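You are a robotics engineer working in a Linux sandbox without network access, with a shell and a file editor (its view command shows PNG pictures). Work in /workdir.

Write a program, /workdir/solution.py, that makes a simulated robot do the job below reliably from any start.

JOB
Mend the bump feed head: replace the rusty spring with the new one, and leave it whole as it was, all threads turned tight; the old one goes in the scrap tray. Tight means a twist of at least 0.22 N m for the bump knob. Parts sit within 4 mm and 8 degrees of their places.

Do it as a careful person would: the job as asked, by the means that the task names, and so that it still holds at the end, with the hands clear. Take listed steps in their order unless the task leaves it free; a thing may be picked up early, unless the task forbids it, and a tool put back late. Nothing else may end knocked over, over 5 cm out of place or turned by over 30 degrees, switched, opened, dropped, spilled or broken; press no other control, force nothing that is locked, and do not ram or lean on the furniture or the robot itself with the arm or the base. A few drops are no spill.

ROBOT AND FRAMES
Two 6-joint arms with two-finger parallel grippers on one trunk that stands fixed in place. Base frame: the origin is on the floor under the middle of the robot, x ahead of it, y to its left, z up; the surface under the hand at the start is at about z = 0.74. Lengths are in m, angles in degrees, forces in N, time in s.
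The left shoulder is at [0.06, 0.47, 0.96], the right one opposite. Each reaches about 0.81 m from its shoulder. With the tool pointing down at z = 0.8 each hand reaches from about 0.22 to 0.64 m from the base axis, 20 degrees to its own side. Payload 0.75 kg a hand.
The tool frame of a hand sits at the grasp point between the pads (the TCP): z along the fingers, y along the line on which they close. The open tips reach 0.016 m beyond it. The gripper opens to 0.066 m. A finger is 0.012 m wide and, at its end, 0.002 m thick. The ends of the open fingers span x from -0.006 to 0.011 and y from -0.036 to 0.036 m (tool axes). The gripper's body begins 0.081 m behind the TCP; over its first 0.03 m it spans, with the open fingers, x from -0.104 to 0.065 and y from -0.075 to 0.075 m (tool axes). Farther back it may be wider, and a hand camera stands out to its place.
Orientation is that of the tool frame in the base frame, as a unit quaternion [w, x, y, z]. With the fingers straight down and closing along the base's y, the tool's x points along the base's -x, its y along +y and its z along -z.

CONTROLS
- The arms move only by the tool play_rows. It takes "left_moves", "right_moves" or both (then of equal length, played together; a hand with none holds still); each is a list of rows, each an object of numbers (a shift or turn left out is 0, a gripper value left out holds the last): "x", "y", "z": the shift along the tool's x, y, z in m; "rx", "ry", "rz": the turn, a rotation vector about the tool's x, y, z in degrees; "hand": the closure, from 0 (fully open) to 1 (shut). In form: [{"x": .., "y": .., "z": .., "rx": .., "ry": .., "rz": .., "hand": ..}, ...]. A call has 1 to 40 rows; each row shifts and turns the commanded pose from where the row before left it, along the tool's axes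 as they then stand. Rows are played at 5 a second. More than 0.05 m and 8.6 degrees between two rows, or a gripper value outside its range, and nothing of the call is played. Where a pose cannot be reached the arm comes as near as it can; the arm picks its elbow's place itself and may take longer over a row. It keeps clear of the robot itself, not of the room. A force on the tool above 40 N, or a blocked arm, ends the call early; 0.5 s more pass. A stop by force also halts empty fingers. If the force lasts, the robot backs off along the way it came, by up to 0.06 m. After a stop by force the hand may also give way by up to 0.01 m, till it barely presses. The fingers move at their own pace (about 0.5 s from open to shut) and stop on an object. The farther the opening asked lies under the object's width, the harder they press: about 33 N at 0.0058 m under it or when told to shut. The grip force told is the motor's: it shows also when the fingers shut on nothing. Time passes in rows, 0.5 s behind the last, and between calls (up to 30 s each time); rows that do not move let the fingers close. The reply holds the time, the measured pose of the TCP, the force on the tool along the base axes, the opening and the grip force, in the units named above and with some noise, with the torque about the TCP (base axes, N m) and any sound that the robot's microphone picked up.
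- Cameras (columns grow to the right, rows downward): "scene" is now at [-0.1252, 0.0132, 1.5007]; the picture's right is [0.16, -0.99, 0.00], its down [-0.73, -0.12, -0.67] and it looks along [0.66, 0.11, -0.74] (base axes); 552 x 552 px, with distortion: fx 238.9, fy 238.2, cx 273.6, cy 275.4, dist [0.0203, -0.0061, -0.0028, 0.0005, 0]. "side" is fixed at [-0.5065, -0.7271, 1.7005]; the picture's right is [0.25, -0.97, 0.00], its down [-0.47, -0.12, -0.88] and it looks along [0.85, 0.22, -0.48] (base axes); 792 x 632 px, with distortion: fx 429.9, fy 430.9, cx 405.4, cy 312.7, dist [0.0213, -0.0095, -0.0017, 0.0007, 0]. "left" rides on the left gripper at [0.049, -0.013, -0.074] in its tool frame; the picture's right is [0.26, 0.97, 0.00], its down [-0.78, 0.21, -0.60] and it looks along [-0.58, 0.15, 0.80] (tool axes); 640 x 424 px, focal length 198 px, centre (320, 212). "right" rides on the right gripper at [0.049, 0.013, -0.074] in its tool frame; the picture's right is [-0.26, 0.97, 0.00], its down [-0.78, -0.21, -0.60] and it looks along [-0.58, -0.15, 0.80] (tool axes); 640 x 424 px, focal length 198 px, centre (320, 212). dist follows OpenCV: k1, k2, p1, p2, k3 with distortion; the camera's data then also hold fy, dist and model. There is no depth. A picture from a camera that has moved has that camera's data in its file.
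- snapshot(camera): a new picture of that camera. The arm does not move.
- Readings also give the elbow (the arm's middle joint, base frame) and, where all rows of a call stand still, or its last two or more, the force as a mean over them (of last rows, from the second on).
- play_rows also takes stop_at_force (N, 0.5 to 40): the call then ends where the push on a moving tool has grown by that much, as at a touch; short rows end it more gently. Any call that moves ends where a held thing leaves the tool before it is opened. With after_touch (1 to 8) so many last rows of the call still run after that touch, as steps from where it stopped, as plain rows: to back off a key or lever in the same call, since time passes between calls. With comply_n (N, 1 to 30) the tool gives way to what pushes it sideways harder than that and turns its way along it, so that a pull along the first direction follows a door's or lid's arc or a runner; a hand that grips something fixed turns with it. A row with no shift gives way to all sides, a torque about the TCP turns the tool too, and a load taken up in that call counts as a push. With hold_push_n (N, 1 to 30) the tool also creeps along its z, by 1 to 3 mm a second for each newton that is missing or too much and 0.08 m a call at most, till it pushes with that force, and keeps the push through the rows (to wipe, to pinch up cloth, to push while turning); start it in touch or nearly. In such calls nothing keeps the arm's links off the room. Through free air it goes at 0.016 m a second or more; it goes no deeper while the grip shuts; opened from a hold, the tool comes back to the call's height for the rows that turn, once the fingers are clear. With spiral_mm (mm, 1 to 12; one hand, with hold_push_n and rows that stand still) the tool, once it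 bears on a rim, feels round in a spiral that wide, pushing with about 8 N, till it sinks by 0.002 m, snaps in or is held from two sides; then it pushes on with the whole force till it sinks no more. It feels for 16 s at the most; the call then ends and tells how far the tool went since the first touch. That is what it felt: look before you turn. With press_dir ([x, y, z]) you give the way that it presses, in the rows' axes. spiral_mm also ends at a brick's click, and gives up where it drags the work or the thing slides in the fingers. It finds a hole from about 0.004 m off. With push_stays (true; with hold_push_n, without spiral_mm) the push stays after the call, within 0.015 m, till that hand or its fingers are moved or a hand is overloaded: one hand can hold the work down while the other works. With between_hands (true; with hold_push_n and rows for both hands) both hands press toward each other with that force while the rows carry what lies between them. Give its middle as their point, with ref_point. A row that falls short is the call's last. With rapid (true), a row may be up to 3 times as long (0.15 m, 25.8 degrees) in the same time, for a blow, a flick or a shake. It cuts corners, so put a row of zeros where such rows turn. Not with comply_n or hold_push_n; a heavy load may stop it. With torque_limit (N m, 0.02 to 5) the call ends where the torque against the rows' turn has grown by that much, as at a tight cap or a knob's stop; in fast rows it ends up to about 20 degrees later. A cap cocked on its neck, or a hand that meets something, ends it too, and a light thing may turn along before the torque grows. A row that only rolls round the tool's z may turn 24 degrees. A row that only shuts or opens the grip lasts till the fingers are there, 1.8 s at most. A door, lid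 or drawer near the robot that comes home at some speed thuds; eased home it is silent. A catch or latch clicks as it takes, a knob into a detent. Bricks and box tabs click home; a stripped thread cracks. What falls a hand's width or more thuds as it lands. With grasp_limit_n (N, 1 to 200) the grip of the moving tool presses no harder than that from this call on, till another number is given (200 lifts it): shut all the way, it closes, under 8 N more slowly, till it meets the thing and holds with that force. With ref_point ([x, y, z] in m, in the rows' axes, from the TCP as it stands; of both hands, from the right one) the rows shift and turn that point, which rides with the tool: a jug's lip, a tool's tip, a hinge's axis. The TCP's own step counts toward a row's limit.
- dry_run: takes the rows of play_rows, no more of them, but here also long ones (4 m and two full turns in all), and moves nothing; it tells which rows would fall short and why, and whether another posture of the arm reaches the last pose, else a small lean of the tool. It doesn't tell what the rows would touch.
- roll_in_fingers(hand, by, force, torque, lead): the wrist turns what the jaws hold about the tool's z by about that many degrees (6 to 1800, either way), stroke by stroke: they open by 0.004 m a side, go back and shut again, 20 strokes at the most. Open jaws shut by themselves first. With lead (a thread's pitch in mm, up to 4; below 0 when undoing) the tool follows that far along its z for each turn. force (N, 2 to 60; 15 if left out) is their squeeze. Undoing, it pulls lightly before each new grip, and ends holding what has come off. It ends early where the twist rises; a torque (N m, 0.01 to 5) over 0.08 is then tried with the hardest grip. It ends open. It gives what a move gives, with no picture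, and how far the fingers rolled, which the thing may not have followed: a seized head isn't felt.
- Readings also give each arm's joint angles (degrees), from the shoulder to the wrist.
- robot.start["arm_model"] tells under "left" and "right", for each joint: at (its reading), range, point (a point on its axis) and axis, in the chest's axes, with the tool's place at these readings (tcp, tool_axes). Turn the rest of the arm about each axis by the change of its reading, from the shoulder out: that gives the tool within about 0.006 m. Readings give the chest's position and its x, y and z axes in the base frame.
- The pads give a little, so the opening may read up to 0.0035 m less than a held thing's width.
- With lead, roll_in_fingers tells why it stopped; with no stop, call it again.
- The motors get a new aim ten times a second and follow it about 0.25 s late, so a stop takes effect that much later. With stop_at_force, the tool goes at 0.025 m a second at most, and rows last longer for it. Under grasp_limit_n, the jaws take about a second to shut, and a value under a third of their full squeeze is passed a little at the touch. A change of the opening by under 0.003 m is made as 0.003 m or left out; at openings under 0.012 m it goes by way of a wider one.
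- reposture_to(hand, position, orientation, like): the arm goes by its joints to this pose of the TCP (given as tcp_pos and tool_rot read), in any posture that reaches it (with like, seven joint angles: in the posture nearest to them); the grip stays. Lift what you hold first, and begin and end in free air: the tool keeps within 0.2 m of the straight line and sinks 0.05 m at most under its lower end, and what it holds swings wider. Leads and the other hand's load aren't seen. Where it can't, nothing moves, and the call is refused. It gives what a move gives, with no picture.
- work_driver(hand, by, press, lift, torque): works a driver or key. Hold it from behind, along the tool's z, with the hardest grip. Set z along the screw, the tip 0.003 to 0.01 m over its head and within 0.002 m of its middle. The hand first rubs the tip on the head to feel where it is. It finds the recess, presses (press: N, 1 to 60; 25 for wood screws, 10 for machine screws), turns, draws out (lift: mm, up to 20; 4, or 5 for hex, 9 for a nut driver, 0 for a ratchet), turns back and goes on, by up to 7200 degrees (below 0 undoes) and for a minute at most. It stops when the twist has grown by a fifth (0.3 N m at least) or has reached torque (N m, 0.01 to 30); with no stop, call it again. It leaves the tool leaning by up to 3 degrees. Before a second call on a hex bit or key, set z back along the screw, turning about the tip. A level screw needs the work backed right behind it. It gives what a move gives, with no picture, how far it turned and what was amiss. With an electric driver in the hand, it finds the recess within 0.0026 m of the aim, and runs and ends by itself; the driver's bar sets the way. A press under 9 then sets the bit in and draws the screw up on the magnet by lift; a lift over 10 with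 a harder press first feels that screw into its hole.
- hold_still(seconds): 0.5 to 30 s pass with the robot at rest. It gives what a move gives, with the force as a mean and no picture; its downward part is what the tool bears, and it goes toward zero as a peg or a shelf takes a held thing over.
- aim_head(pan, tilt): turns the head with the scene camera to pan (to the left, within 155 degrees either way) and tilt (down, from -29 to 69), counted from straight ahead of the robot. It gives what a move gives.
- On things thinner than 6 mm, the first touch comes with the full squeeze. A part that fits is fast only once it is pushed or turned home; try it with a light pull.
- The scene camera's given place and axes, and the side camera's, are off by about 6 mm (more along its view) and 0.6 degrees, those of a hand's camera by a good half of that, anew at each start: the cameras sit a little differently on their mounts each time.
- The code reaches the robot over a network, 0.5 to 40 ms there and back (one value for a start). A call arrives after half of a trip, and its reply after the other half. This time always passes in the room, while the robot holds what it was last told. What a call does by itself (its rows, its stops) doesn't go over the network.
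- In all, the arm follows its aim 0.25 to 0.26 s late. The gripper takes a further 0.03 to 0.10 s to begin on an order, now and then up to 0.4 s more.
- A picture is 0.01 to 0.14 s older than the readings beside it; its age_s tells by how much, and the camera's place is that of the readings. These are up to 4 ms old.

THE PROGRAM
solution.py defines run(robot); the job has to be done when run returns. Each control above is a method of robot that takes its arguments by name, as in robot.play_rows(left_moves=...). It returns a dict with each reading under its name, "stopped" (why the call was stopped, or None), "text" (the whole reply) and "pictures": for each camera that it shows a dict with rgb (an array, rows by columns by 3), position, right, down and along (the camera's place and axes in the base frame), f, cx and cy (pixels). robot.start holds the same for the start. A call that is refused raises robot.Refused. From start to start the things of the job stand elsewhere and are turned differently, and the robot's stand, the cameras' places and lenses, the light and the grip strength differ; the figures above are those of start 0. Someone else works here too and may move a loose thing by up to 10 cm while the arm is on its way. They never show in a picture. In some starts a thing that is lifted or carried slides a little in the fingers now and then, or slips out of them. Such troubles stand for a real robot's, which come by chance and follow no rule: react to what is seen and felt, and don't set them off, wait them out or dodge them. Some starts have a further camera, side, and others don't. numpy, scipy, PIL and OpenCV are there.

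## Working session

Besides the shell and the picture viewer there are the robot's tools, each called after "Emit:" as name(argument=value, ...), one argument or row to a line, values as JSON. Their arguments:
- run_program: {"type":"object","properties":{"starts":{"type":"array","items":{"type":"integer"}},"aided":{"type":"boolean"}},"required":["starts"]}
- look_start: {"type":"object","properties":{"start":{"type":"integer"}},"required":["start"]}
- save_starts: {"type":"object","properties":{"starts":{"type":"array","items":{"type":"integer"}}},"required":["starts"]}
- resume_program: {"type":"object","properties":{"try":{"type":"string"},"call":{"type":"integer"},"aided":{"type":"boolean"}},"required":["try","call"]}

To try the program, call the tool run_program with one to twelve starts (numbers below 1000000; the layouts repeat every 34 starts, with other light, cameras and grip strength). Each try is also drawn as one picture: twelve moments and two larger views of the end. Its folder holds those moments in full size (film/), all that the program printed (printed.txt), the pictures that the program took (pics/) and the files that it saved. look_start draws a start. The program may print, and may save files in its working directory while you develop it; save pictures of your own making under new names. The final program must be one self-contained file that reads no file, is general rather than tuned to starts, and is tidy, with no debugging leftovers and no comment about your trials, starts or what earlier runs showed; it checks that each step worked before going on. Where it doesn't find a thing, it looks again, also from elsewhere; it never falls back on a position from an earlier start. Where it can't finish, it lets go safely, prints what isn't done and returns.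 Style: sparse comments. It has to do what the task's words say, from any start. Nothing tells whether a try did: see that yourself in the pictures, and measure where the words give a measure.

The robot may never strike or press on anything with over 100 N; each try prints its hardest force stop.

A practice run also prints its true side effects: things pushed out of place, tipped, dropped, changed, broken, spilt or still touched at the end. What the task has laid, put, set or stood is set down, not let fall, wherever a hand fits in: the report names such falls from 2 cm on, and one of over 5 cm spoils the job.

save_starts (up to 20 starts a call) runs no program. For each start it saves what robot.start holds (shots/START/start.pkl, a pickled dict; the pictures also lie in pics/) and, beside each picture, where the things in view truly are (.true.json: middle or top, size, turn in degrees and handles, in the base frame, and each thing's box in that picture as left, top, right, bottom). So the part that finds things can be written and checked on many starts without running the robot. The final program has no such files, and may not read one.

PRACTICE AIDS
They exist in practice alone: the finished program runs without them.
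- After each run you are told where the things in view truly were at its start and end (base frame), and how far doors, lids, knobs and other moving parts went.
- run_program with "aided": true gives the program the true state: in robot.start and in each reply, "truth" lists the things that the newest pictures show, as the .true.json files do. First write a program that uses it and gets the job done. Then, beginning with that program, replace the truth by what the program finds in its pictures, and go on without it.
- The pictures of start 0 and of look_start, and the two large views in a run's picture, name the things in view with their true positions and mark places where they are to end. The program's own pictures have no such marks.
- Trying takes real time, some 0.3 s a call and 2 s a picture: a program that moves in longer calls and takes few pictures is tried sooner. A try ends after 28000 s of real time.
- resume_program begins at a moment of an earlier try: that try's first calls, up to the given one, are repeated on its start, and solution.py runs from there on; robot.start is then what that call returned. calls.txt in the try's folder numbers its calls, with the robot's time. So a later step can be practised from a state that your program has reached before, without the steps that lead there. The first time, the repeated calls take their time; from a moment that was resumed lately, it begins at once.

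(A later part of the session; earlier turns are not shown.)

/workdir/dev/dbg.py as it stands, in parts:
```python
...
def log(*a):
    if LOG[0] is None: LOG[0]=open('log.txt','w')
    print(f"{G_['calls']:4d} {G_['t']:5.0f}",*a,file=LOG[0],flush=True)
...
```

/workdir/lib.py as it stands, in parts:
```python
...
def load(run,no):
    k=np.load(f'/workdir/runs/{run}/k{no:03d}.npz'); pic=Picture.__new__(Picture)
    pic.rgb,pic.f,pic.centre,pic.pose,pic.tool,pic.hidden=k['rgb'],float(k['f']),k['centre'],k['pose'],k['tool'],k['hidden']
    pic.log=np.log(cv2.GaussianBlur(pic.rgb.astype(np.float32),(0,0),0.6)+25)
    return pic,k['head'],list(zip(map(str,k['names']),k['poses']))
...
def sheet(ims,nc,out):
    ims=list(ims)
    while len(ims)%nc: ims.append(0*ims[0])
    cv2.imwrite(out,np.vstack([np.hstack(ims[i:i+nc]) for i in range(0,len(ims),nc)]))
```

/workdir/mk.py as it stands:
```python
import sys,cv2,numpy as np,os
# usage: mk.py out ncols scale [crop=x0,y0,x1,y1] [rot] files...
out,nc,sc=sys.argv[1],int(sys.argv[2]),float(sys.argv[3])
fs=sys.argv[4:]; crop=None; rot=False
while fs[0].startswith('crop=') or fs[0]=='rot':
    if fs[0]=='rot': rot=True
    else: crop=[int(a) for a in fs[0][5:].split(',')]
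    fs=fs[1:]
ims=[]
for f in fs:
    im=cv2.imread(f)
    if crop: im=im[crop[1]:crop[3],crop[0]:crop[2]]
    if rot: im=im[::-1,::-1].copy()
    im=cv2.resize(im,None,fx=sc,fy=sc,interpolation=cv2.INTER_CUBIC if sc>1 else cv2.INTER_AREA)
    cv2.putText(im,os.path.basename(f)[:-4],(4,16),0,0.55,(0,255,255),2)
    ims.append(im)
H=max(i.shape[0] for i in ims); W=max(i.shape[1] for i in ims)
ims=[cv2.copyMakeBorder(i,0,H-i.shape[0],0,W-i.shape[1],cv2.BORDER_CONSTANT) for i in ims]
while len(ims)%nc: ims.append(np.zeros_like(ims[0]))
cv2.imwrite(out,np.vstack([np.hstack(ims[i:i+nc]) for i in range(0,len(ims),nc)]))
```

```bash
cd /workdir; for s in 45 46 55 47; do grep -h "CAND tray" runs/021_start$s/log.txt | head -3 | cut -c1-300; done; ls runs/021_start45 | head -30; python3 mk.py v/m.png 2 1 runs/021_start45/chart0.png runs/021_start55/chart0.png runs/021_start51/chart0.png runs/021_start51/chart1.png
```

```text
  18    22  CAND tray [('[-253.9   24.9]', 90, 0.71), ('[  28.1 -251.1]', 90, 0.66), ('[-251.9   54.9]', 90, 0.64), ('[-253.9   -7.1]', 90, 0.59), ('[-251.9   84.9]', 90, 0.53), ('[-251.9  -37.1]', 90, 0.51)]
  18    22  CAND tray [('[-253.6    4.6]', 90, 0.77), ('[-251.6   34.6]', 90, 0.69), ('[-253.6  -25.4]', 90, 0.68), ('[  34.4 -251.4]', 90, 0.64), ('[-253.6  -57.4]', 90, 0.63), ('[-251.6   64.6]', 90, 0.58)]
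  18    23  CAND tray [('[-276.7  -68.3]', 90, 0.68), ('[ -70.7 -220.3]', 0, 0.62), ('[-276.7  -16.3]', 90, 0.55), ('[-276.7  -98.3]', 90, 0.45), ('[-100.7 -218.3]', 0, 0.4), ('[-274.7   13.7]', 90, 0.4)]
  18    22  CAND tray [('[  18.9 -251.9]', 90, 0.65), ('[-255.1  148.1]', 90, 0.45), ('[-259.1   22.1]', 6, 0.45), ('[-255.1  178.1]', 90, 0.43), ('[-259.1   52.1]', 6, 0.43), ('[-255.1   92.1]', 90, 0.43)]
 375   500  CAND tray [('[  18.9 -249.9]', 90, 0.93), ('[  16.9 -279.9]', 90, 0.57), ('[  18.9 -219.9]', 90, 0.49), ('[  -9.1 -237.9]', 120, 0.45), ('[  44.9 -265.9]', 66, 0.37), ('[  16.9 -309.9]', 90, 0.34)]
 387   512  CAND tray [('[  18.9 -251.9]', 90, 0.96), ('[  18.9 -221.9]', 90, 0.58), ('[  16.9 -281.9]', 90, 0.58), ('[ -11.1 -249.9]', 84, 0.41), ('[  48.9 -253.9]', 84, 0.39), ('[  18.9 -191.9]', 90, 0.38)]
calls.txt
chart0.png
chart1.png
film
film.png
k003.npz
k005.npz
k009.npz
k012.npz
k014.npz
k018.npz
k020.npz
k060.npz
k070.npz
k072.npz
k085.npz
k093.npz
k095.npz
k105.npz
k112.npz
k114.npz
k123.npz
k131.npz
k133.npz
k143.npz
k153.npz
k155.npz
k158.npz
k162.npz
k168.npz
```

View /workdir/v/m.png

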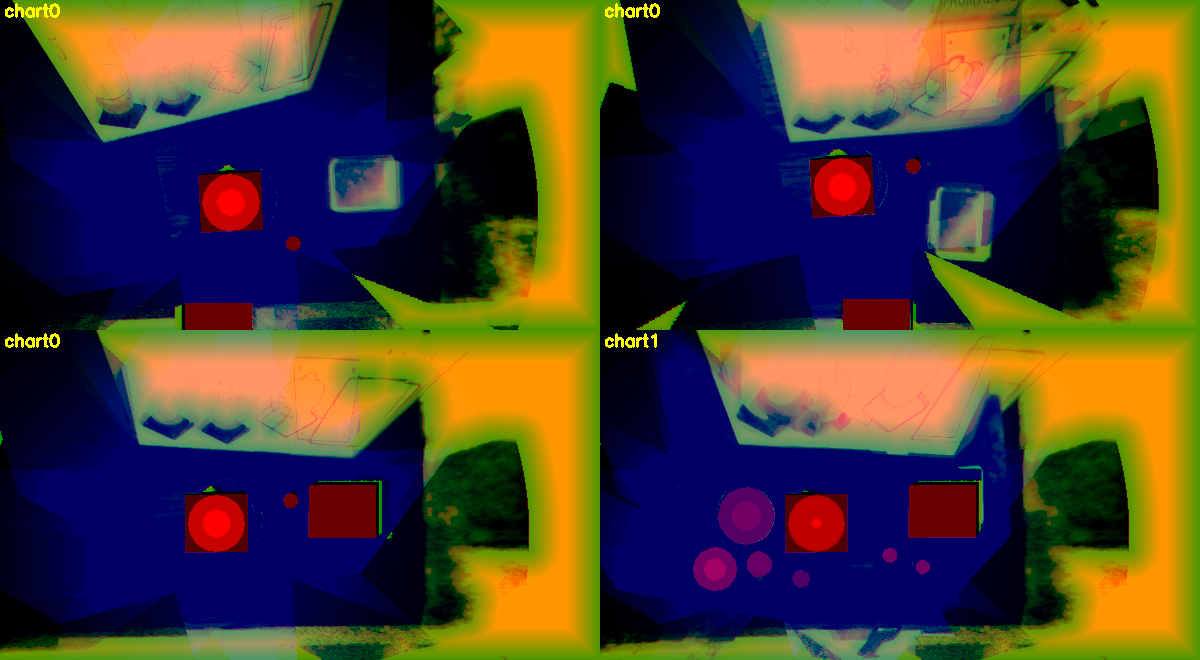

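```bash
cd /workdir && awk '$1>=140 && $1<=222' runs/021_start51/log.txt | grep -v "LOOK\|FIT" | cut -c1-190 | head -130
```

```text
 140   199       TRUTH rusty spring [0.371, 0.13, 0.802] yaw -90.0 tilt 0 [0.789, 0.815]
 140   199    l lift_out.step 3 p [ 1.8 -0.2 76.1] e [ 0.3 -0.1 -0.3] F [ 1 -1 -5] Tz 0.06 gap 22.7 foot 49.3  
 141   200       TRUTH rusty spring [0.37, 0.13, 0.819] yaw -90.0 tilt 0 [0.806, 0.832]
 141   200    l lift_out.step 5 p [ 1.2  0.1 92.5] e [-0.   0.1  0.8] F [ 1 -2 -4] Tz 0.03 gap 22.7 foot 65.7  
 142   202       TRUTH rusty spring [0.37, 0.13, 0.842] yaw -90.0 tilt 0 [0.828, 0.855]
 142   202    l lift_out.step 8 p [  1.1   0.3 115.8] e [-0.2  0.4 -0.5] F [ 0  1 -5] Tz -0.06 gap 22.7 foot 89.0  
 143   204       TRUTH rusty spring [0.37, 0.131, 0.867] yaw -90.0 tilt 0 [0.854, 0.88]
 143   204    l lift_out.step 8 p [  1.    0.9 141.5] e [-0.4  1.2 -1.2] F [ 0  2 -4] Tz -0.02 gap 22.7 foot 114.7  
 145   208       TRUTH rusty spring [0.303, -0.013, 0.766] yaw -107.0 tilt 1 [0.752, 0.779]
 145   208    l travel.go 12 p [ -65.6 -144.5   38.9] e [-1.6 -1.6 -2.6] F [-1  1  3] Tz 0.07 gap 22.7 foot 11.4  
 146   209       TRUTH rusty spring [0.305, -0.015, 0.764] yaw -107.0 tilt 0 [0.751, 0.777]
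 146   209    l bears.step 3 p [ -63.4 -146.1   36.8] e [ 0.6 -3.2  3.3] F [ 1 -3  2] Tz 0.08 gap 22.7 foot 9.3  
 147   210       TRUTH rusty spring [0.305, -0.014, 0.758] yaw -107.0 tilt 0 [0.745, 0.771]
 147   210    l bears.step 2 p [ -63.7 -145.4   31.4] e [ 0.3 -2.5  4.2] F [-2  4  2] Tz 0.0 gap 22.7 foot 3.9  
 148   210       TRUTH rusty spring [0.305, -0.014, 0.754] yaw -107.0 tilt 0 [0.741, 0.767]
 148   210    l bears.step 1 p [ -63.8 -145.1   27.9] e [ 0.2 -2.2  4.2] F [-2  4  3] Tz 0.05 gap 22.7 foot 0.4  
 149   211    l bears.step 1 p [ -63.7 -144.9   26.2] e [ 0.3 -2.   6.1] F [-4  6  6] Tz 0.01 gap 22.7 foot -1.3  
 150   212    l bears.step 1 p [ -63.4 -145.7   26.1] e [ 0.6 -2.9  9.6] F [-1  1  9] Tz 0.06 gap 22.7 foot -1.4  
 151   213    l release.set_gap 2 p [ -62.6 -145.4   26.5] e [0.9 0.4 0.1] F [ 4 -9 -3] Tz -0.04 gap 41.8   
 152   215    l set_down.release 6 p [ -62.1 -144.7   71.9] e [0.5 0.7 0.3] F [ 0  0 -5] Tz -0.04 gap 41.8   
 153   215  CAND old spring [('[ -62. -148.]', 0, 0.8), ('[ -10. -206.]', 0, 0.17)]
 153   215 ===== 6 putting the spring in
 154   219    l park.go 16 p [-96.6 233.3 268.3] e [-4.6 -0.1 -1.7] F [ 6 -4  1] Tz 0.09 gap 41.8   
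 155   223    r travel.go 18 p [  44.9 -144.    77.6] e [-1.   3.5  5.8] F [1 1 2] Tz -0.09 gap 65.9   
 156   223  CAND spring [('[  46. -144.]', 0, 0.76), ('[ 140. -128.]', 0, 0.31), ('[ 132. -256.]', 0, 0.3), ('[ 136. -200.]', 0, 0.28), ('[142. -98.]', 0, 0.18), ('[142. -68.]', 0, 0.15)]
 157   224    r take.set_gap 2 p [  43.6 -144.5   76.1] e [-1.2 -0.6 -1.5] F [-5 -6 -1] Tz -0.03 gap 41.9   
 158   225    r fetch.take 3 p [  43.9 -147.1   50.4] e [-1.8 -2.4 -1. ] F [-6 -6  2] Tz -0.07 gap 41.9   
 159   225  CAND spring [('[  44. -144.]', 0, 0.78), ('[ 138. -110.]', 0, 0.19)]
 160   227    r take.grasp 4 p [  47.1 -141.7   30.4] e [1.2 1.9 3.2] F [ -9 -11   2] Tz -0.09 gap 41.9   
 161   228    r grasp.settle 1 p [  44.2 -142.2   25.9] e [-1.7  1.3 -1.3] F [0 3 1] Tz -0.07 gap 41.9   
 162   228    r grasp.settle 2 p [  48.5 -142.2   30.8] e [2.6 1.3 3.6] F [-4 -6 -1] Tz -0.07 gap 41.9   
 163   229    r grasp.settle 1 p [  47.4 -143.7   26.5] e [ 1.5 -0.1 -0.7] F [ 8  9 -3] Tz 0.07 gap 41.9   
 164   230       TRUTH new spring [0.413, -0.019, 0.754] yaw 109.0 tilt 0 [0.741, 0.767]
 164   230    r close_on.set_gap 2 p [  47.1 -143.1   26.9] e [-0.3  0.6  0.4] F [-3 -5  0] Tz -0.03 gap 23.2   
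 165   234       TRUTH new spring [0.275, -0.087, 0.767] yaw 117.0 tilt 0 [0.754, 0.78]
 165   234    r travel.go 14 p [ -89.5 -214.    40.1] e [-2.6 -1.8 -0.6] F [1 1 2] Tz 0.14 gap 23.2 foot 13.4  
 166   235       TRUTH new spring [0.274, -0.089, 0.756] yaw 117.0 tilt 1 [0.743, 0.769]
 166   235    r bears.step 3 p [ -90.3 -215.4   29.2] e [-3.4 -3.2 -3.5] F [-2 -6  3] Tz 0.09 gap 23.2 foot 2.5  
 167   236       TRUTH new spring [0.275, -0.088, 0.754] yaw 117.0 tilt 1 [0.74, 0.767]
 167   236    r bears.step 1 p [ -90.1 -215.1   26.6] e [-3.3 -2.9 -3.6] F [-3 -5  4] Tz 0.01 gap 23.2 foot -0.0  
 168   236    r bears.step 1 p [ -90.  -214.8   26.2] e [-3.1 -2.7 -1.7] F [-4 -6  5] Tz 0.03 gap 23.2 foot -0.5  
 169   237    r bears.step 1 p [ -89.9 -214.6   26.4] e [-3.  -2.4  0.9] F [-4 -7  8] Tz 0.01 gap 23.2 foot -0.3  
 170   238    r release.set_gap 2 p [ -89.2 -214.8   26.4] e [ 0.7 -0.3 -0.3] F [-3 -4  0] Tz 0.05 gap 42.2   
 171   240    r set_down.release 5 p [ -89.8 -216.    69.2] e [-0.6 -1.2 -2.2] F [ 0  1 -5] Tz 0.02 gap 42.2   
 172   240  CAND spring [('[ -92. -218.]', 0, 0.62), ('[-212. -200.]', 0, 0.35)]
 173   241    r travel.go 1 p [ -92.  -221.1   72.2] e [ 0.8 -0.2 -0. ] F [ 5  7 -3] Tz 0.08 gap 42.2   
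 174   241  CAND spring [('[ -94. -216.]', 0, 0.62), ('[-214. -200.]', 0, 0.38)]
 175   242    r take.set_gap 2 p [ -92.1 -221.2   72.2] e [ 0.  -0.1 -0.2] F [ 3  3 -1] Tz 0.12 gap 42.2   
 176   243    r fetch.take 3 p [ -92.5 -220.2   51.9] e [0.5 0.4 1.1] F [ 0 -2  2] Tz -0.03 gap 42.2   
 177   243  CAND spring [('[ -92. -216.]', 0, 0.64)]
 178   244    r take.grasp 4 p [ -92.1 -220.1   28.3] e [0.8 0.8 1.4] F [ 0 -3  3] Tz 0.03 gap 42.2   
 179   246       TRUTH new spring [0.277, -0.089, 0.753] yaw 117.0 tilt 0 [0.74, 0.766]
 179   246    r close_on.set_gap 2 p [ -91.5 -220.9   28.3] e [ 0.6 -0.8 -0. ] F [ 0 -2  0] Tz 0.07 gap 23.2   
 180   246       TRUTH new spring [0.28, -0.083, 0.768] yaw 116.0 tilt 0 [0.755, 0.781]
 180   246    r travel.go 2 p [ -88.1 -214.7   43.1] e [-0.8 -2.1  0.7] F [ 0  0 -4] Tz 0.17 gap 23.2 foot 14.7  
 181   248       TRUTH new spring [0.281, -0.081, 0.759] yaw 116.0 tilt 0 [0.746, 0.772]
 181   248    r bears.step 4 p [ -87.5 -212.9   34.4] e [-0.2 -0.4 -0. ] F [-3 -6  2] Tz 0.04 gap 23.2 foot 6.0  
 182   248       TRUTH new spring [0.281, -0.081, 0.756] yaw 116.0 tilt 0 [0.743, 0.769]
 182   248    r bears.step 1 p [ -87.7 -213.    31.1] e [-0.4 -0.4 -0.2] F [-3 -5  2] Tz 0.03 gap 23.2 foot 2.8  
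 183   249       TRUTH new spring [0.281, -0.081, 0.754] yaw 116.0 tilt 0 [0.741, 0.767]
 183   249    r bears.step 1 p [ -87.5 -212.1   28.9] e [-0.2  0.4  0.1] F [-3 -6  4] Tz 0.05 gap 23.2 foot 0.5  
 184   250    r bears.step 1 p [ -87.3 -211.6   28.3] e [-0.   0.9  2. ] F [-3 -5  7] Tz 0.03 gap 23.2 foot -0.0  
 185   251    r bears.step 1 p [ -86.7 -210.8   28. ] e [0.6 1.8 4.3] F [-5 -7 11] Tz 0.06 gap 23.2 foot -0.3  
 186   252    r release.set_gap 2 p [ -86.3 -209.8   28.3] e [0.4 1.  0.2] F [0 1 0] Tz -0.04 gap 42.2   
 187   253    r set_down.release 5 p [ -85.9 -211.2   70.4] e [ 0.4 -1.4 -2.9] F [-1  0 -6] Tz 0.05 gap 42.2   
 188   253  CAND spring [('[ -86. -208.]', 0, 0.61), ('[-214. -186.]', 0, 0.31)]
 189   255    r travel.go 2 p [ -85.  -212.3   70.7] e [ 0.6 -0.1 -0.8] F [-4 -5  1] Tz -0.1 gap 42.2   
 190   255  CAND spring [('[ -84. -212.]', 0, 0.63), ('[-214. -188.]', 0, 0.31)]
 191   256    r take.set_gap 2 p [ -84.9 -213.3   70.8] e [ 0.2 -1.   0.2] F [-1 -2 -1] Tz 0.01 gap 42.2   
 192   257    r fetch.take 3 p [ -86.7 -212.7   50.8] e [-0.9 -0.6  0.1] F [-2 -4  2] Tz 0.02 gap 42.2   
 193   257  CAND spring [('[ -86. -212.]', 0, 0.72)]
 194   258    r take.grasp 4 p [ -85.8 -212.    27.5] e [-0.1  0.2  1.4] F [-1 -1  2] Tz 0.04 gap 42.2   
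 195   260    r close_on.set_gap 2 p [ -85.5 -211.7   27.5] e [0.3 0.3 0. ] F [-1 -1  0] Tz -0.04 gap 23.2   
 196   261       TRUTH new spring [0.282, -0.08, 0.767] yaw 116.0 tilt 0 [0.754, 0.78]
 196   261    r travel.go 2 p [ -86.4 -212.3   41.2] e [ 0.9  0.4 -1.2] F [ 3  5 -4] Tz 0.05 gap 23.2 foot 12.8  
 197   262       TRUTH new spring [0.282, -0.078, 0.76] yaw 116.0 tilt 0 [0.747, 0.774]
 197   262    r bears.step 4 p [ -86.4 -210.5   35. ] e [0.9 2.2 0.6] F [0 0 3] Tz 0.05 gap 23.2 foot 6.6  
 198   263       TRUTH new spring [0.281, -0.078, 0.757] yaw 116.0 tilt 0 [0.744, 0.77]
 198   263    r bears.step 1 p [ -87.  -210.8   31.8] e [0.3 1.8 0.9] F [-1 -2  3] Tz 0.02 gap 23.2 foot 3.4  
 199   264       TRUTH new spring [0.281, -0.079, 0.755] yaw 116.0 tilt 0 [0.742, 0.768]
 199   264    r bears.step 1 p [ -87.3 -211.    29.4] e [-0.   1.6  1.1] F [-1 -3  3] Tz 0.08 gap 23.2 foot 1.0  
 200   264       TRUTH new spring [0.281, -0.078, 0.753] yaw 116.0 tilt 0 [0.74, 0.766]
 200   264    r bears.step 1 p [ -87.5 -211.    27.3] e [-0.2  1.6  1.5] F [-2 -3  5] Tz 0.02 gap 23.2 foot -1.1  
 201   265    r bears.step 1 p [ -87.4 -211.    27.2] e [-0.1  1.6  4. ] F [-2 -6  8] Tz 0.0 gap 23.2 foot -1.2  
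 202   266    r release.set_gap 2 p [ -87.4 -211.    27.4] e [0.  0.1 0.1] F [ 0 -1 -1] Tz -0.06 gap 42.2   
 203   268    r set_down.release 5 p [ -86.3 -210.4   72.9] e [1.1 0.6 0.5] F [ 1  1 -5] Tz 0.04 gap 42.2   
 204   268  CAND spring [('[ -86. -210.]', 0, 0.64), ('[-214. -186.]', 0, 0.34)]
 205   269    r travel.go 2 p [ -85.4 -211.2   73. ] e [0.7 0.7 1. ] F [0 1 2] Tz -0.07 gap 42.2   
 206   269  CAND spring [('[ -86. -208.]', 0, 0.67), ('[-214. -186.]', 0, 0.32)]
 207   270    r take.set_gap 2 p [ -85.5 -211.2   72.9] e [-0.  -0.1 -0.3] F [ 2  3 -1] Tz -0.01 gap 42.2   
 208   271    r fetch.take 3 p [ -86.3 -211.5   52. ] e [-0.3  0.3  1.2] F [0 1 2] Tz -0.05 gap 42.2   
 209   271  CAND spring [('[ -86. -212.]', 0, 0.66)]
 210   273    r take.grasp 4 p [ -86.4 -212.6   26.5] e [-0.2 -0.9  0. ] F [-2 -1  2] Tz -0.04 gap 42.2   
 211   274       TRUTH new spring [0.283, -0.079, 0.753] yaw 116.0 tilt 0 [0.74, 0.766]
 211   274    r close_on.set_gap 2 p [ -86.  -212.4   26.4] e [ 0.4  0.2 -0.2] F [2 2 0] Tz 0.05 gap 23.2   
 212   275       TRUTH new spring [0.282, -0.079, 0.767] yaw 116.0 tilt 0 [0.754, 0.78]
 212   275    r travel.go 2 p [ -86.8 -212.3   39.9] e [ 1.   1.2 -1. ] F [ 4  7 -5] Tz -0.09 gap 23.2 foot 13.0  
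 213   277       TRUTH new spring [0.281, -0.08, 0.76] yaw 116.0 tilt 0 [0.747, 0.773]
 213   277    r bears.step 4 p [ -87.2 -213.3   33.4] e [0.5 0.3 0.6] F [-1 -1  2] Tz -0.09 gap 23.2 foot 6.6  
 214   277       TRUTH new spring [0.282, -0.079, 0.758] yaw 116.0 tilt 0 [0.744, 0.771]
 214   277    r bears.step 1 p [ -87.  -212.6   30.9] e [0.7 1.  1.7] F [1 1 2] Tz -0.12 gap 23.2 foot 4.1  
 215   278       TRUTH new spring [0.281, -0.08, 0.755] yaw 116.0 tilt 0 [0.742, 0.768]
 215   278    r bears.step 1 p [ -87.3 -213.    28.4] e [0.4 0.6 1.6] F [ 0 -1  3] Tz -0.05 gap 23.2 foot 1.5  
 216   279       TRUTH new spring [0.281, -0.08, 0.753] yaw 116.0 tilt 0 [0.74, 0.766]
 216   279    r bears.step 1 p [ -87.6 -213.6   26.1] e [0.1 0.  1.9] F [-2 -5  7] Tz -0.06 gap 23.2 foot -0.7  
 217   280    r bears.step 1 p [ -87.5 -213.3   26.1] e [0.2 0.3 4.4] F [-1 -4 10] Tz -0.09 gap 23.2 foot -0.7  
 218   281    r release.set_gap 2 p [ -87.3 -213.1   26.2] e [0.2 0.2 0.1] F [-2 -3 -1] Tz -0.05 gap 42.2   
 219   282    r set_down.release 6 p [ -86.6 -211.    72.2] e [0.8 2.1 1. ] F [ 2  3 -4] Tz -0.02 gap 42.2   
 220   282  CAND spring [('[ -86. -212.]', 0, 0.66), ('[-214. -188.]', 0, 0.33)]
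 220   282 # MISHAP the spring cannot be brought to the head
 221   284    r release.set_gap 2 p [ -86.  -210.2   72.7] e [0.6 0.8 0.3] F [ 2  4 -1] Tz -0.03 gap 60.2   
 222   286    r empty_hands.release 6 p [ -86.1 -211.   116.8] e [-0.1 -0.8 -0.9] F [ 2  0 -4] Tz -0.06 gap 60.2   
```

```bash
cd /workdir && python3 dig.py 021 43 47 48 49 50 52 53 56 2>&1 | cut -c1-220 | head -120
```

```text
43 | 213:s7 retry; 225:s7 retry; 230:TILT thrust ring 10 z78; 237:s7 retry; 304:s9 fit cover q0.49 d1 t0; snap@20 | Tz 0.17 0.57
47 | 279:s9 fit cover q0.45 d1 t1; 286:s9 fit cover q0.49 d1 t0; snap@24 | Tz 0.17 0.6
48 | 18:s0 fit spring q0.0 d0 t0; 244:MISHAP the spool has slipped out of the fingers; 244:STOP stopped in row 5 (left hand): the held thing left the tool; the c; 290:s9 fit cover q0.47 d2 t1; snap@19 | Tz 0.24 0.5
49 | 18:s0 fit spring q0.28 d13 t0; 260:s8 retry; 284:s9 fit cover q0.43 d1 t0; 291:s9 fit cover q0.46 d1 t0; snap@24 | Tz 0.21 0.63
50 | 125:TILT thrust ring 25 z71; 127:s4 fit ring q0.28 d1 t3; 136:s4 fit ring q0.43 d1 t11; snap@24 | Tz 0.11 0.55
52 | 18:s0 fit spring q0.32 d2 t0; 240:MOVED wound spool 64; 283:s9 fit cover q0.46 d2 t0; snap@21; 376:s11 fit old spring q0.48 d2 t0 | Tz 0.39 0.65
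53 | 115:TILT thrust ring 24 z73; 117:s4 fit ring q0.33 d2 t3; 126:s4 fit ring q0.48 d2 t7; 221:s8 fit spool q0.54 d5 t2; snap@12 | Tz 0.41 0.73
56 | 266:s9 fit cover q0.49 d1 t0; 273:s9 fit cover q0.47 d0 t1; snap@31 | Tz 0.33 0.7
```

```bash
cd /workdir && awk '$1>=238 && $1<=262' runs/021_start48/log.txt | cut -c1-230 | head -90; grep -B12 -A6 "left the tool" runs/019_start20/log.txt | cut -c1-200 | head -40
```

```text
 238   311  LOOK l False 0.91 49 [ 0.1 -0.2  0.3 -0.1 -0.  -0. ]
 238   311  CAND spool [('[-11.8 133. ]', 0, 0.96), ('[ 16.2 145. ]', 0, 0.24), ('[ -9.8 163. ]', 0, 0.21), ('[-15.8 103. ]', 0, 0.19)]
 238   311  FIT spool 0.66 198 from [-11.8 133.    0. ] to [-12.1 133.8  -0.4] tilt 0.3
 238   311  FIT spool 0.07 180 from [ 16.2 145.    0. ] to [ 19.1 144.3   0.3] tilt 0.1
 238   311  FIT spool 0.11 196 from [ -9.8 163.    0. ] to [-12.1 160.7   0.1] tilt 0.1
 238   311  FIT spool 0.09 158 from [-15.8 103.    0. ] to [ -6.9 102.7   1.2] tilt 0.1
 238   311  FIT spool 0.66 198 from [-12.1 133.5   0.1] to [-12.1 133.8  -0.4] tilt 0.3
 239   312    l take.set_gap 2 p [-11.  132.8  88.9] e [-0.5  0.2 -0.3] F [ 0  2 -1] Tz 0.01 gap 57.0   
 240   314    l fetch.take 4 p [-12.1 132.8  67.5] e [-0.8 -0.4 -1.1] F [ 1 -2  3] Tz 0.1 gap 57.0   
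 241   314  LOOK l True 0.71 71 [ 0.  -0.3  0.3  0.  -0.1 -0. ]
 241   314  CAND spool [('[-11.8 133. ]', 0, 0.97), ('[ 14.2 149. ]', 0, 0.25), ('[-13.8 163. ]', 0, 0.22), ('[-15.8 103. ]', 0, 0.2)]
 241   314  FIT spool 0.75 195 from [-11.8 133.    0. ] to [-12.2 133.6   0.1] tilt 0.3
 241   314  FIT spool 0.08 154 from [ 14.2 149.    0. ] to [ 24.  148.7   0.4] tilt 0.1
 241   314  FIT spool 0.08 188 from [-13.8 163.    0. ] to [-13.6 159.5   0.8] tilt 0.1
 241   314  FIT spool 0.12 169 from [-15.8 103.    0. ] to [-22.1 107.9  -1.4] tilt 0.2
 241   314  FIT spool 0.74 195 from [-12.1 133.8  -0.4] to [-12.2 133.6   0.1] tilt 0.3
 242   315    l take.grasp 4 p [-12.  132.7  45.2] e [-0.7 -0.3  0.1] F [ 1 -2  4] Tz 0.04 gap 57.0   
 243   317    l close_on.set_gap 2 p [-12.9 132.9  45.4] e [-0.9  0.2  0.2] F [-1  1 -1] Tz -0.05 gap 37.0   
 244   319       TRUTH wound spool [0.389, 0.209, 0.765] yaw -73.0 tilt 0 [0.74, 0.789]
 244   319 # MISHAP the spool has slipped out of the fingers
 244   319    l travel.go 11 p [-13.7 132.6 157.4] e [0. 0. 0.] F [0 0 1] Tz -0.02 gap 0.0  stopped in row 5 (left hand): the held thing left the tool; the commanded pose is now the measured one 
 244   319 # STOP stopped in row 5 (left hand): the held thing left the tool; the commanded pose is now the measured o 
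 245   320    l release.set_gap 2 p [-13.3 132.1 156.9] e [ 0.4 -0.5 -0.5] F [ 5 -4  1] Tz 0.07 gap 40.0   
 246   322    l empty_hands.release 6 p [-15.  133.4 200.5] e [-1.7  1.3 -1.4] F [ 1  1 -5] Tz 0.01 gap 40.0   
 247   323    l travel.go 4 p [-33.3 144.6 259.1] e [-1.  -0.8 -0.9] F [ 2  0 -5] Tz -0.08 gap 40.0   
 248   323  LOOK l True 0.91 159 [ 0.3 -0.2  0.2 -0.   0.   0. ]
 248   323  CAND spool [('[-19.8 131. ]', 0, 1.0), ('[ 10.2 131. ]', 0, 0.27), ('[-17.8 161. ]', 0, 0.26), ('[-49.8 129. ]', 0, 0.2), ('[-19.8 101. ]', 0, 0.16)]
 248   323  FIT spool 0.8 217 from [-19.8 131.    0. ] to [-19.6 131.2  -0.4] tilt 0.2
 248   323  FIT spool 0.17 222 from [ 10.2 131.    0. ] to [  7.9 132.7   0.2] tilt 0.3
 248   323  FIT spool 0.12 213 from [-17.8 161.    0. ] to [-21.  152.8  -0.2] tilt 0.1
 248   323  FIT spool 0.15 203 from [-49.8 129.    0. ] to [-41.8 132.   -0.2] tilt 0.3
 248   323  FIT spool 0.15 220 from [-19.8 101.    0. ] to [-15.2 104.6   0.1] tilt 0.1
 249   326    l travel.go 9 p [-17.9 131.   88.7] e [ 0.7 -0.  -0.9] F [ 0 -1  2] Tz 0.11 gap 40.0   
 250   326  LOOK l True 0.78 129 [ 0.  -0.1  0.6 -0.2  0.1 -0. ]
 250   326  CAND spool [('[-17.8 131. ]', 0, 0.95), ('[ -1.8 157. ]', 0, 0.28), ('[-33.8 157. ]', 0, 0.2), ('[-47.8 129. ]', 0, 0.18), ('[  6.2 113. ]', 0, 0.16)]
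 250   326  FIT spool 0.73 191 from [-17.8 131.    0. ] to [-19.5 131.4   0.3] tilt 0.3
 250   326  FIT spool 0.07 172 from [ -1.8 157.    0. ] to [  4.7 151.6   0.9] tilt 0.5
 250   326  FIT spool 0.1 193 from [-33.8 157.    0. ] to [-31.7 155.4   0.2] tilt 0.2
 250   326  FIT spool 0.09 153 from [-47.8 129.    0. ] to [-45.3 123.6   1.4] tilt 0.3
 250   326  FIT spool 0.12 175 from [  6.2 113.    0. ] to [  1.  118.6  -0.4] tilt 0.4
 250   326  FIT spool 0.73 191 from [-19.6 131.2  -0.4] to [-19.5 131.4   0.3] tilt 0.3
 251   327    l take.set_gap 2 p [-18.1 131.   89.1] e [-0.2  0.  -0.2] F [-1  0 -2] Tz 0.06 gap 57.0   
 252   328    l fetch.take 4 p [-19.4 131.1  69.6] e [-0.9 -0.2  0.3] F [ 2 -1  4] Tz -0.06 gap 57.0   
 253   328  LOOK l True 0.86 80 [ 0.2  0.1  0.5 -0.   0.1 -0. ]
 253   328  CAND spool [('[-17.8 133. ]', 0, 0.97), ('[ -5.8 161. ]', 0, 0.23), ('[-17.8 103. ]', 0, 0.19), ('[-37.8 157. ]', 0, 0.17)]
 253   328  FIT spool 0.79 196 from [-17.8 133.    0. ] to [-19.7 131.7   0.3] tilt 0.3
 253   328  FIT spool 0.1 155 from [ -5.8 161.    0. ] to [  2.3 163.1   0.1] tilt 0.3
 253   328  FIT spool 0.12 167 from [-17.8 103.    0. ] to [-19.  104.5   0.2] tilt 0.3
 253   328  FIT spool 0.1 187 from [-37.8 157.    0. ] to [-36.3 153.1   1. ] tilt 0.2
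 253   328  FIT spool 0.79 196 from [-19.5 131.4   0.3] to [-19.7 131.6   0.4] tilt 0.3
 254   330    l take.grasp 4 p [-18.8 131.6  45.2] e [-0.1  0.1 -0.2] F [ 1 -1  3] Tz 0.06 gap 57.0   
 255   332    l close_on.set_gap 2 p [-18.4 131.8  45.1] e [ 0.4  0.1 -0.1] F [ 3 -2  0] Tz -0.05 gap 37.0   
 256   334       TRUTH wound spool [0.418, 0.079, 0.884] yaw -84.0 tilt 0 [0.859, 0.909]
 256   334    l travel.go 11 p [ -0.7  -1.3 164.2] e [-1.9 -0.8  0.1] F [-8 10 -2] Tz 0.06 gap 37.0 foot 119.5  
 257   334  LOOK l True 0.78 170 [ 0.   0.2 -0.1  0.  -0.   0. ]
 257   334  FIT spool 0.8 134 from [ -2.2  -0.5 119. ] to [ -1.5  -0.7 119. ] tilt 0.2
 257   334  FIT spool 0.81 134 from [ -2.2  -0.5 119. ] to [ -1.5  -0.7 119. ] tilt 0.3
 258   335       TRUTH wound spool [0.421, 0.081, 0.882] yaw -84.0 tilt 0 [0.857, 0.907]
 258   335    l put_on.thread_on 2 p [  1.7   0.6 161.8] e [ 1.3  0.8 -0.4] F [  9 -11   0] Tz 0.06 gap 36.8 foot 117.0  
 259   336       TRUTH wound spool [0.418, 0.079, 0.875] yaw -85.0 tilt 0 [0.85, 0.901]
 259   336    l bears.step 2 p [ -1.8  -1.3 155. ] e [-1.2 -0.6 -2.1] F [  9 -10  -2] Tz -0.07 gap 36.8 foot 110.3  
 260   337       TRUTH wound spool [0.418, 0.081, 0.87] yaw -84.0 tilt 0 [0.845, 0.895]
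 260   337    l bears.step 3 p [ -0.8   0.7 149.6] e [-1.8  0.6 -2.5] F [-6  5  0] Tz 0.04 gap 36.8 foot 104.9  
 261   338       TRUTH wound spool [0.421, 0.08, 0.867] yaw -84.0 tilt 1 [0.841, 0.892]
 261   338    l bears.step 2 p [  1.9   0.  146.2] e [ 0.1  0.5 -0.9] F [ 2 -3  2] Tz 0.12 gap 36.8 foot 101.5  
 262   339       TRUTH wound spool [0.42, 0.081, 0.86] yaw -84.0 tilt 0 [0.835, 0.885]
 262   339    l bears.step 2 p [  0.5   0.8 139.7] e [-0.1  1.4 -2.4] F [-2  3  0] Tz -0.01 gap 36.8 foot 95.0  
 240   331  LOOK r True 0.79 397 [-0.1 -0.2 -0.1  0.  -0.   0. ]
 240   331  FIT ring 0.68 79 from [ 0.  0. 60.] to [-0.1 -0.2 62. ] tilt 0.7
 240   331 ===== 8 putting the spool in
 241   335    r travel.go 14 p [-138.9 -174.9   90.1] e [-4.4 -3.5  0.1] F [0 1 3] Tz -0.01 gap 48.0   
 242   335  LOOK r True 0.71 339 [-1.4 -1.6  0.7  0.2 -0.5 -0.3]
 242   335  CAND spool [('[-135.  -174.6]', 0, 0.96)]
 242   335  FIT spool 0.75 202 from [-135.  -174.6    0. ] to [-135.  -174.8    1.1] tilt 0.3
 243   336    r grasp.set_gap 2 p [-139.4 -175.9   90.5] e [ 0.9  0.4 -0.4] F [ 4  2 -2] Tz 0.02 gap 57.0   
 244   337    r take.grasp 4 p [-134.4 -173.8   63.5] e [-0.2  0.3 -0.7] F [-5 -4  2] Tz -0.07 gap 57.0   
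 245   339    r take.grasp 4 p [-135.1 -174.6   46.4] e [-0.9 -0.4  0.2] F [2 1 3] Tz -0.06 gap 57.0   
 246   340    r close_on.set_gap 2 p [-134.7 -173.9   46.4] e [0.5 0.6 0.1] F [1 2 0] Tz -0.01 gap 36.9   
 247   342       TRUTH wound spool [0.355, -0.243, 0.765] yaw -91.0 tilt 0 [0.74, 0.789]
 247   342    r travel.go 13 p [-131.7 -172.8  157.5] e [0. 0. 0.] F [0 2 0] Tz -0.02 gap 0.0 foot 112.2 stopped in row 5 (right hand): the held thing left the tool; the commanded pose is now the meas
 247   342 # STOP stopped in row 5 (right hand): the held thing left the tool; the commanded pose is now the measured  
 247   342 # FAILED in 8 putting the spool in Failed('the spool is not in the fingers')
 247   342 Traceback (most recent call last):
  File "solution.py", line 1358, in run
    step(*args)
    ~~~~^^^^^^^
  File "solution.py", line 1211, in put_on
```

```bash
cd /workdir && grep -A45 "===== 10" runs/021_start53/log.txt | tail -5 >/dev/null; for s in 53 48; do awk '/===== 10/,/===== 11/' runs/021_start$s/log.txt | grep -v "TRUTH\|LOOK" | tail -26 | cut -c1-210; echo; done
```

```text
 317   416    l close_on.set_gap 2 p [  0.   -0.6 114.1] e [-0.4 -0.3  0.6] F [-2  2 -1] Tz -0.09 gap 44.9   
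 318   422    l screw_on.spin 14 p [ -0.1   0.3 113. ] e [0.1 1.2 0.6] F [-7  5  0] Tz 0.14 gap 44.5 foot 92.6  
 319   423    l regrip.set_gap 2 p [  0.2  -0.3 113.1] e [ 0.3 -0.6  0.2] F [ 1 -2 -1] Tz -0.1 gap 65.6   
 320   426    l regrip.spin 14 p [  1.5  -0.2 113.8] e [ 1.1 -1.1  0.9] F [ 0  1 -1] Tz -0.14 gap 65.6   
 321   427    l regrip.settle 2 p [ -0.2   0.7 107. ] e [-0.2  0.7 -4. ] F [-3  4  2] Tz 0.08 gap 65.6   
 322   428    l regrip.settle 2 p [ -0.8   1.1 106.8] e [-0.8  1.1 -4.2] F [ 3 -2 -4] Tz 0.07 gap 65.6   
 323   429    l regrip.settle 1 p [  0.6  -0.1 110.4] e [ 0.6 -0.1 -0.6] F [ 6 -4 -4] Tz 0.07 gap 65.6   
 324   431    l close_on.set_gap 2 p [  0.4  -1.5 110.7] e [-0.2 -1.4  0.3] F [-2  2  0] Tz 0.01 gap 44.9   
 325   436    l screw_on.spin 14 p [  1.8  -0.4 109.5] e [1.7 0.2 0.3] F [ 1 -2  0] Tz 0.16 gap 44.5 foot 91.4  
 326   437    l regrip.set_gap 2 p [  1.5  -0.5 110. ] e [-0.3 -0.1  0.5] F [-4  4 -1] Tz 0.05 gap 66.0   
 327   440    l regrip.spin 14 p [  2.1   0.  110.1] e [-0.2 -0.1  0.6] F [ 2 -1 -2] Tz -0.1 gap 66.0   
 328   441    l regrip.settle 2 p [  1.3  -0.2 110.3] e [ 1.3 -0.2  0.4] F [-3  4  1] Tz -0.06 gap 66.0   
 329   444    l close_on.set_gap 2 p [  0.8  -2.7 110.1] e [-0.5 -2.5 -0.2] F [-1  1  0] Tz 0.11 gap 43.9   
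 330   448    l screw_on.spin 14 p [  3.8   0.8 110.4] e [0. 0. 0.] F [ 4 -2  3] Tz -0.25 gap 44.2 foot 91.6 stopped in row 14 (left hand): the torque grew by the amount asked; the commanded pose is now the mea
 331   449    l regrip.set_gap 2 p [  1.3   3.3 109.6] e [-2.5  2.5 -0.8] F [ 8 -8 -2] Tz 0.05 gap 65.6   
 332   450    l regrip.spin 6 p [  1.4   3.4 109.7] e [-4.3  3.2 -0.7] F [ 2 -3 -3] Tz -0.05 gap 65.6   
 333   451    l regrip.settle 1 p [ -0.5   2.6 109.7] e [-0.5  2.6  1. ] F [-2  3  1] Tz -0.03 gap 65.6   
 334   452    l regrip.settle 1 p [  0.2   1.6 109.6] e [0.2 1.6 0.9] F [-3  3  2] Tz 0.08 gap 65.6   
 335   454    l close_on.set_gap 2 p [ -0.8   0.5 109.5] e [-1.  -1.2 -0.2] F [ 6 -6  0] Tz 0.23 gap 43.9   
 336   454    l tighten.spin 1 p [ -0.9   0.5 109.5] e [-1.  -1.1 -0.2] F [ 8 -8  0] Tz 0.41 gap 43.9 foot 90.2  
 337   455    l tighten.spin 1 p [ -0.8   0.6 109.6] e [-1.  -1.  -0.1] F [ 3 -5  0] Tz 0.73 gap 43.9 foot 90.3  
 338   456    l release.set_gap 2 p [ -1.2   0.4 109.6] e [-0.4 -0.2  0. ] F [ 2 -4 -1] Tz -0.05 gap 63.9   
 339   458    l put_on.release 6 p [ -2.1   2.1 155.5] e [-0.8  1.7  0.9] F [ 0 -1 -4] Tz -0.03 gap 63.9   
 340   459    l put_on.spin 1 p [ -1.6   1.5 158.6] e [-0.4  1.1  4. ] F [ 1  0 -3] Tz -0.12 gap 63.9   
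 341   459  FIT knob 0.86 84 from [ 0.  0. 89.] to [ 0.3 -0.  88.3] tilt 0.3
 341   459 ===== 11 scrapping the old spring

 352   450    l screw_on.spin 14 p [  0.5  -1.7 111.5] e [-0.3 -0.1  0.1] F [0 0 0] Tz 0.11 gap 44.8 foot 93.7  
 353   451    l regrip.set_gap 2 p [  0.7  -1.6 111.5] e [ 0.2  0.1 -0. ] F [-2  3 -1] Tz -0.05 gap 65.8   
 354   454    l regrip.spin 14 p [  1.5  -1.8 112.1] e [ 0.9 -0.7  0.5] F [ 2 -2 -1] Tz -0.06 gap 65.8   
 355   455    l regrip.settle 2 p [ -0.1  -0.4 112. ] e [-0.1 -0.4 -0.2] F [-8  8  0] Tz 0.0 gap 65.8   
 356   457    l close_on.set_gap 2 p [ -0.5  -2.1 113. ] e [-0.4 -1.7  0.9] F [-2  0  0] Tz 0.01 gap 44.8   
 357   461    l screw_on.spin 14 p [  0.5  -2.  111.7] e [ 0.7 -1.   1. ] F [ 2 -4  1] Tz 0.12 gap 44.8 foot 92.5  
 358   462    l regrip.set_gap 2 p [  0.9  -1.5 111.7] e [ 0.4  0.5 -0. ] F [-2  1  0] Tz -0.03 gap 66.0   
 359   465    l regrip.spin 14 p [  1.1  -1.2 112.1] e [0.5 0.2 0.3] F [-1  2  0] Tz -0.03 gap 66.0   
 360   468    l close_on.set_gap 2 p [ -0.2  -2.4 112. ] e [-1.3 -1.1 -0.1] F [-8  7 -1] Tz 0.02 gap 44.2   
 361   471    l screw_on.spin 14 p [  0.3  -1.8 110.4] e [-0.8 -0.  -0.4] F [ 0 -1  0] Tz 0.06 gap 44.2 foot 91.0  
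 362   472    l regrip.set_gap 2 p [  1.1  -2.6 111.3] e [ 0.8 -0.8  0.8] F [ 5 -6  1] Tz 0.06 gap 66.0   
 363   475    l regrip.spin 14 p [  1.2  -1.9 111.4] e [ 0.7 -0.7  0.9] F [ 2 -2  1] Tz -0.03 gap 66.0   
 364   476    l regrip.settle 2 p [ -0.2  -0.2 108.9] e [-0.2 -0.2 -0.9] F [ 1 -2  3] Tz 0.01 gap 66.0   
 365   479    l close_on.set_gap 2 p [ -0.9  -0.4 108.2] e [-0.7 -0.2 -0.7] F [-4  4  0] Tz 0.05 gap 45.2   
 366   482    l screw_on.spin 14 p [  3.5  -2.6 108.1] e [0. 0. 0.] F [ 6 -3  0] Tz -0.23 gap 44.4 foot 91.3 stopped in row 14 (left hand): the torque grew by the amount asked; the commanded pose is now the mea
 367   483    l regrip.set_gap 2 p [  0.9  -1.6 109.3] e [-2.6  1.   1.2] F [-4  5 -1] Tz -0.01 gap 66.0   
 368   485    l regrip.spin 7 p [  3.1  -2.  109.6] e [-2.   0.4  1.3] F [-1  1 -2] Tz -0.06 gap 66.0   
 369   486    l regrip.settle 2 p [ -0.7   0.6 110.3] e [-0.7  0.6  1.6] F [  9 -11  -2] Tz 0.0 gap 66.0   
 370   488    l close_on.set_gap 2 p [ -0.8   1.2 110.2] e [-0.1  0.6 -0.1] F [-2  3  0] Tz -0.14 gap 44.0   
 371   488    l tighten.spin 1 p [ -0.8   1.2 110.2] e [-0.1  0.6 -0.1] F [-2  2  0] Tz 0.24 gap 44.0 foot 90.2  
 372   489    l tighten.spin 1 p [ -0.8   1.3 110.1] e [-0.1  0.7 -0.2] F [-1  0  0] Tz 0.5 gap 44.0 foot 90.1  
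 373   490    l release.set_gap 2 p [ -1.4   1.6 109.8] e [-0.6  0.4 -0.2] F [ 0 -1 -2] Tz -0.1 gap 64.0   
 374   492    l put_on.release 6 p [ -2.4   1.4 155.5] e [-1.  -0.3  0.7] F [ 0 -1 -4] Tz 0.03 gap 64.0   
 375   493    l put_on.spin 1 p [ -2.5   1.4 158. ] e [-1.  -0.2  3.2] F [-3  2 -4] Tz -0.07 gap 64.0   
 376   493  FIT knob 0.75 84 from [ 0.  0. 89.] to [ 0.5 -0.1 88. ] tilt 1.1
 376   493 ===== 11 scrapping the old spring
```

```bash
cd /workdir && cat lib.py | head -60; python3 - <<'E'
import re,glob
for s in (45,46,55,47,52):
    print(s,[l.split()[0] for l in open(f'/workdir/runs/021_start{s}/log.txt') if 'CAND tray' in l][:6], sorted(glob.glob(f'/workdir/runs/021_start{s}/k*.npz'))[:6])
E
```

```text
import sys,glob,re,os,time,numpy as np,cv2
exec(''.join(open(f'/workdir/dev/{f}.py').read() for f in ('a_geom','b_vision','c_arm','d_table','e_job')))
np.set_printoptions(precision=1,suppress=True,linewidth=200)
def load(run,no):
    k=np.load(f'/workdir/runs/{run}/k{no:03d}.npz'); pic=Picture.__new__(Picture)
    pic.rgb,pic.f,pic.centre,pic.pose,pic.tool,pic.hidden=k['rgb'],float(k['f']),k['centre'],k['pose'],k['tool'],k['hidden']
    pic.log=np.log(cv2.GaussianBlur(pic.rgb.astype(np.float32),(0,0),0.6)+25)
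    return pic,k['head'],list(zip(map(str,k['names']),k['poses']))
def vec(s): return np.array([float(x) for x in s.split()])
def fits(pattern):
    for d in sorted(glob.glob(f'/workdir/runs/{pattern}')):
        for l in open(d+'/log.txt'):
            m=re.search(r'^ *(\d+) .*FIT (.+?) ([\d.]+) (\d+) from \[(.*?)\] to \[(.*?)\] tilt ([\d.]+)',l)
            if m: yield os.path.basename(d),int(m[1]),m[2],float(m[3]),vec(m[5]),vec(m[6])
def draw(pic,parts,centre=None,half=45,sc=4,others=()):
    im=cv2.resize((255*(pic.rgb[:,:,::-1]/255.)**.8).astype(np.uint8),None,fx=sc,fy=sc,interpolation=cv2.INTER_CUBIC)
    for (name,T),col in zip(parts,[(0,255,0),(255,0,255),(255,255,0)]):
        P,_=pic.edges([(name,T)],others)
        for u in pic.project(P): cv2.circle(im,tuple((((u+.5)*sc-.5)*16).round().astype(int)),18,col,-1,cv2.LINE_AA,4)
    c=(pic.project(apply(parts[0][1],UP*.012))*sc).astype(int); h=half*sc
    return cv2.copyMakeBorder(im,h,h,h,h,0)[c[1]:c[1]+2*h,c[0]:c[0]+2*h]
def sheet(ims,nc,out):
    ims=list(ims)
    while len(ims)%nc: ims.append(0*ims[0])
    cv2.imwrite(out,np.vstack([np.hstack(ims[i:i+nc]) for i in range(0,len(ims),nc)]))
45 ['18'] ['/workdir/runs/021_start45/k003.npz', '/workdir/runs/021_start45/k005.npz', '/workdir/runs/021_start45/k009.npz', '/workdir/runs/021_start45/k012.npz', '/workdir/runs/021_start45/k014.npz', '/workdir/runs/021_start45/k018.npz']
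46 ['18'] ['/workdir/runs/021_start46/k003.npz', '/workdir/runs/021_start46/k005.npz', '/workdir/runs/021_start46/k009.npz', '/workdir/runs/021_start46/k012.npz', '/workdir/runs/021_start46/k014.npz', '/workdir/runs/021_start46/k018.npz']
55 ['18'] ['/workdir/runs/021_start55/k003.npz', '/workdir/runs/021_start55/k005.npz', '/workdir/runs/021_start55/k009.npz', '/workdir/runs/021_start55/k012.npz', '/workdir/runs/021_start55/k014.npz', '/workdir/runs/021_start55/k018.npz']
47 ['18', '375', '387'] ['/workdir/runs/021_start47/k003.npz', '/workdir/runs/021_start47/k005.npz', '/workdir/runs/021_start47/k009.npz', '/workdir/runs/021_start47/k012.npz', '/workdir/runs/021_start47/k014.npz', '/workdir/runs/021_start47/k018.npz']
52 ['18', '148', '377'] ['/workdir/runs/021_start52/k003.npz', '/workdir/runs/021_start52/k005.npz', '/workdir/runs/021_start52/k009.npz', '/workdir/runs/021_start52/k012.npz', '/workdir/runs/021_start52/k014.npz', '/workdir/runs/021_start52/k018.npz']
```

```bash
cd /workdir && cat > t5.py <<'E'
from lib import *
ims=[]
for run,no in [('021_start45',3),('021_start46',5),('021_start55',3),('021_start47',375),('021_start47',387),('021_start52',148)]:
    pic,head,th=load(run,no); ims.append(pic.rgb[:,:,::-1])
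sheet(ims,2,'v/m.png')
E
python3 t5.py
```

```text
(no output)
```

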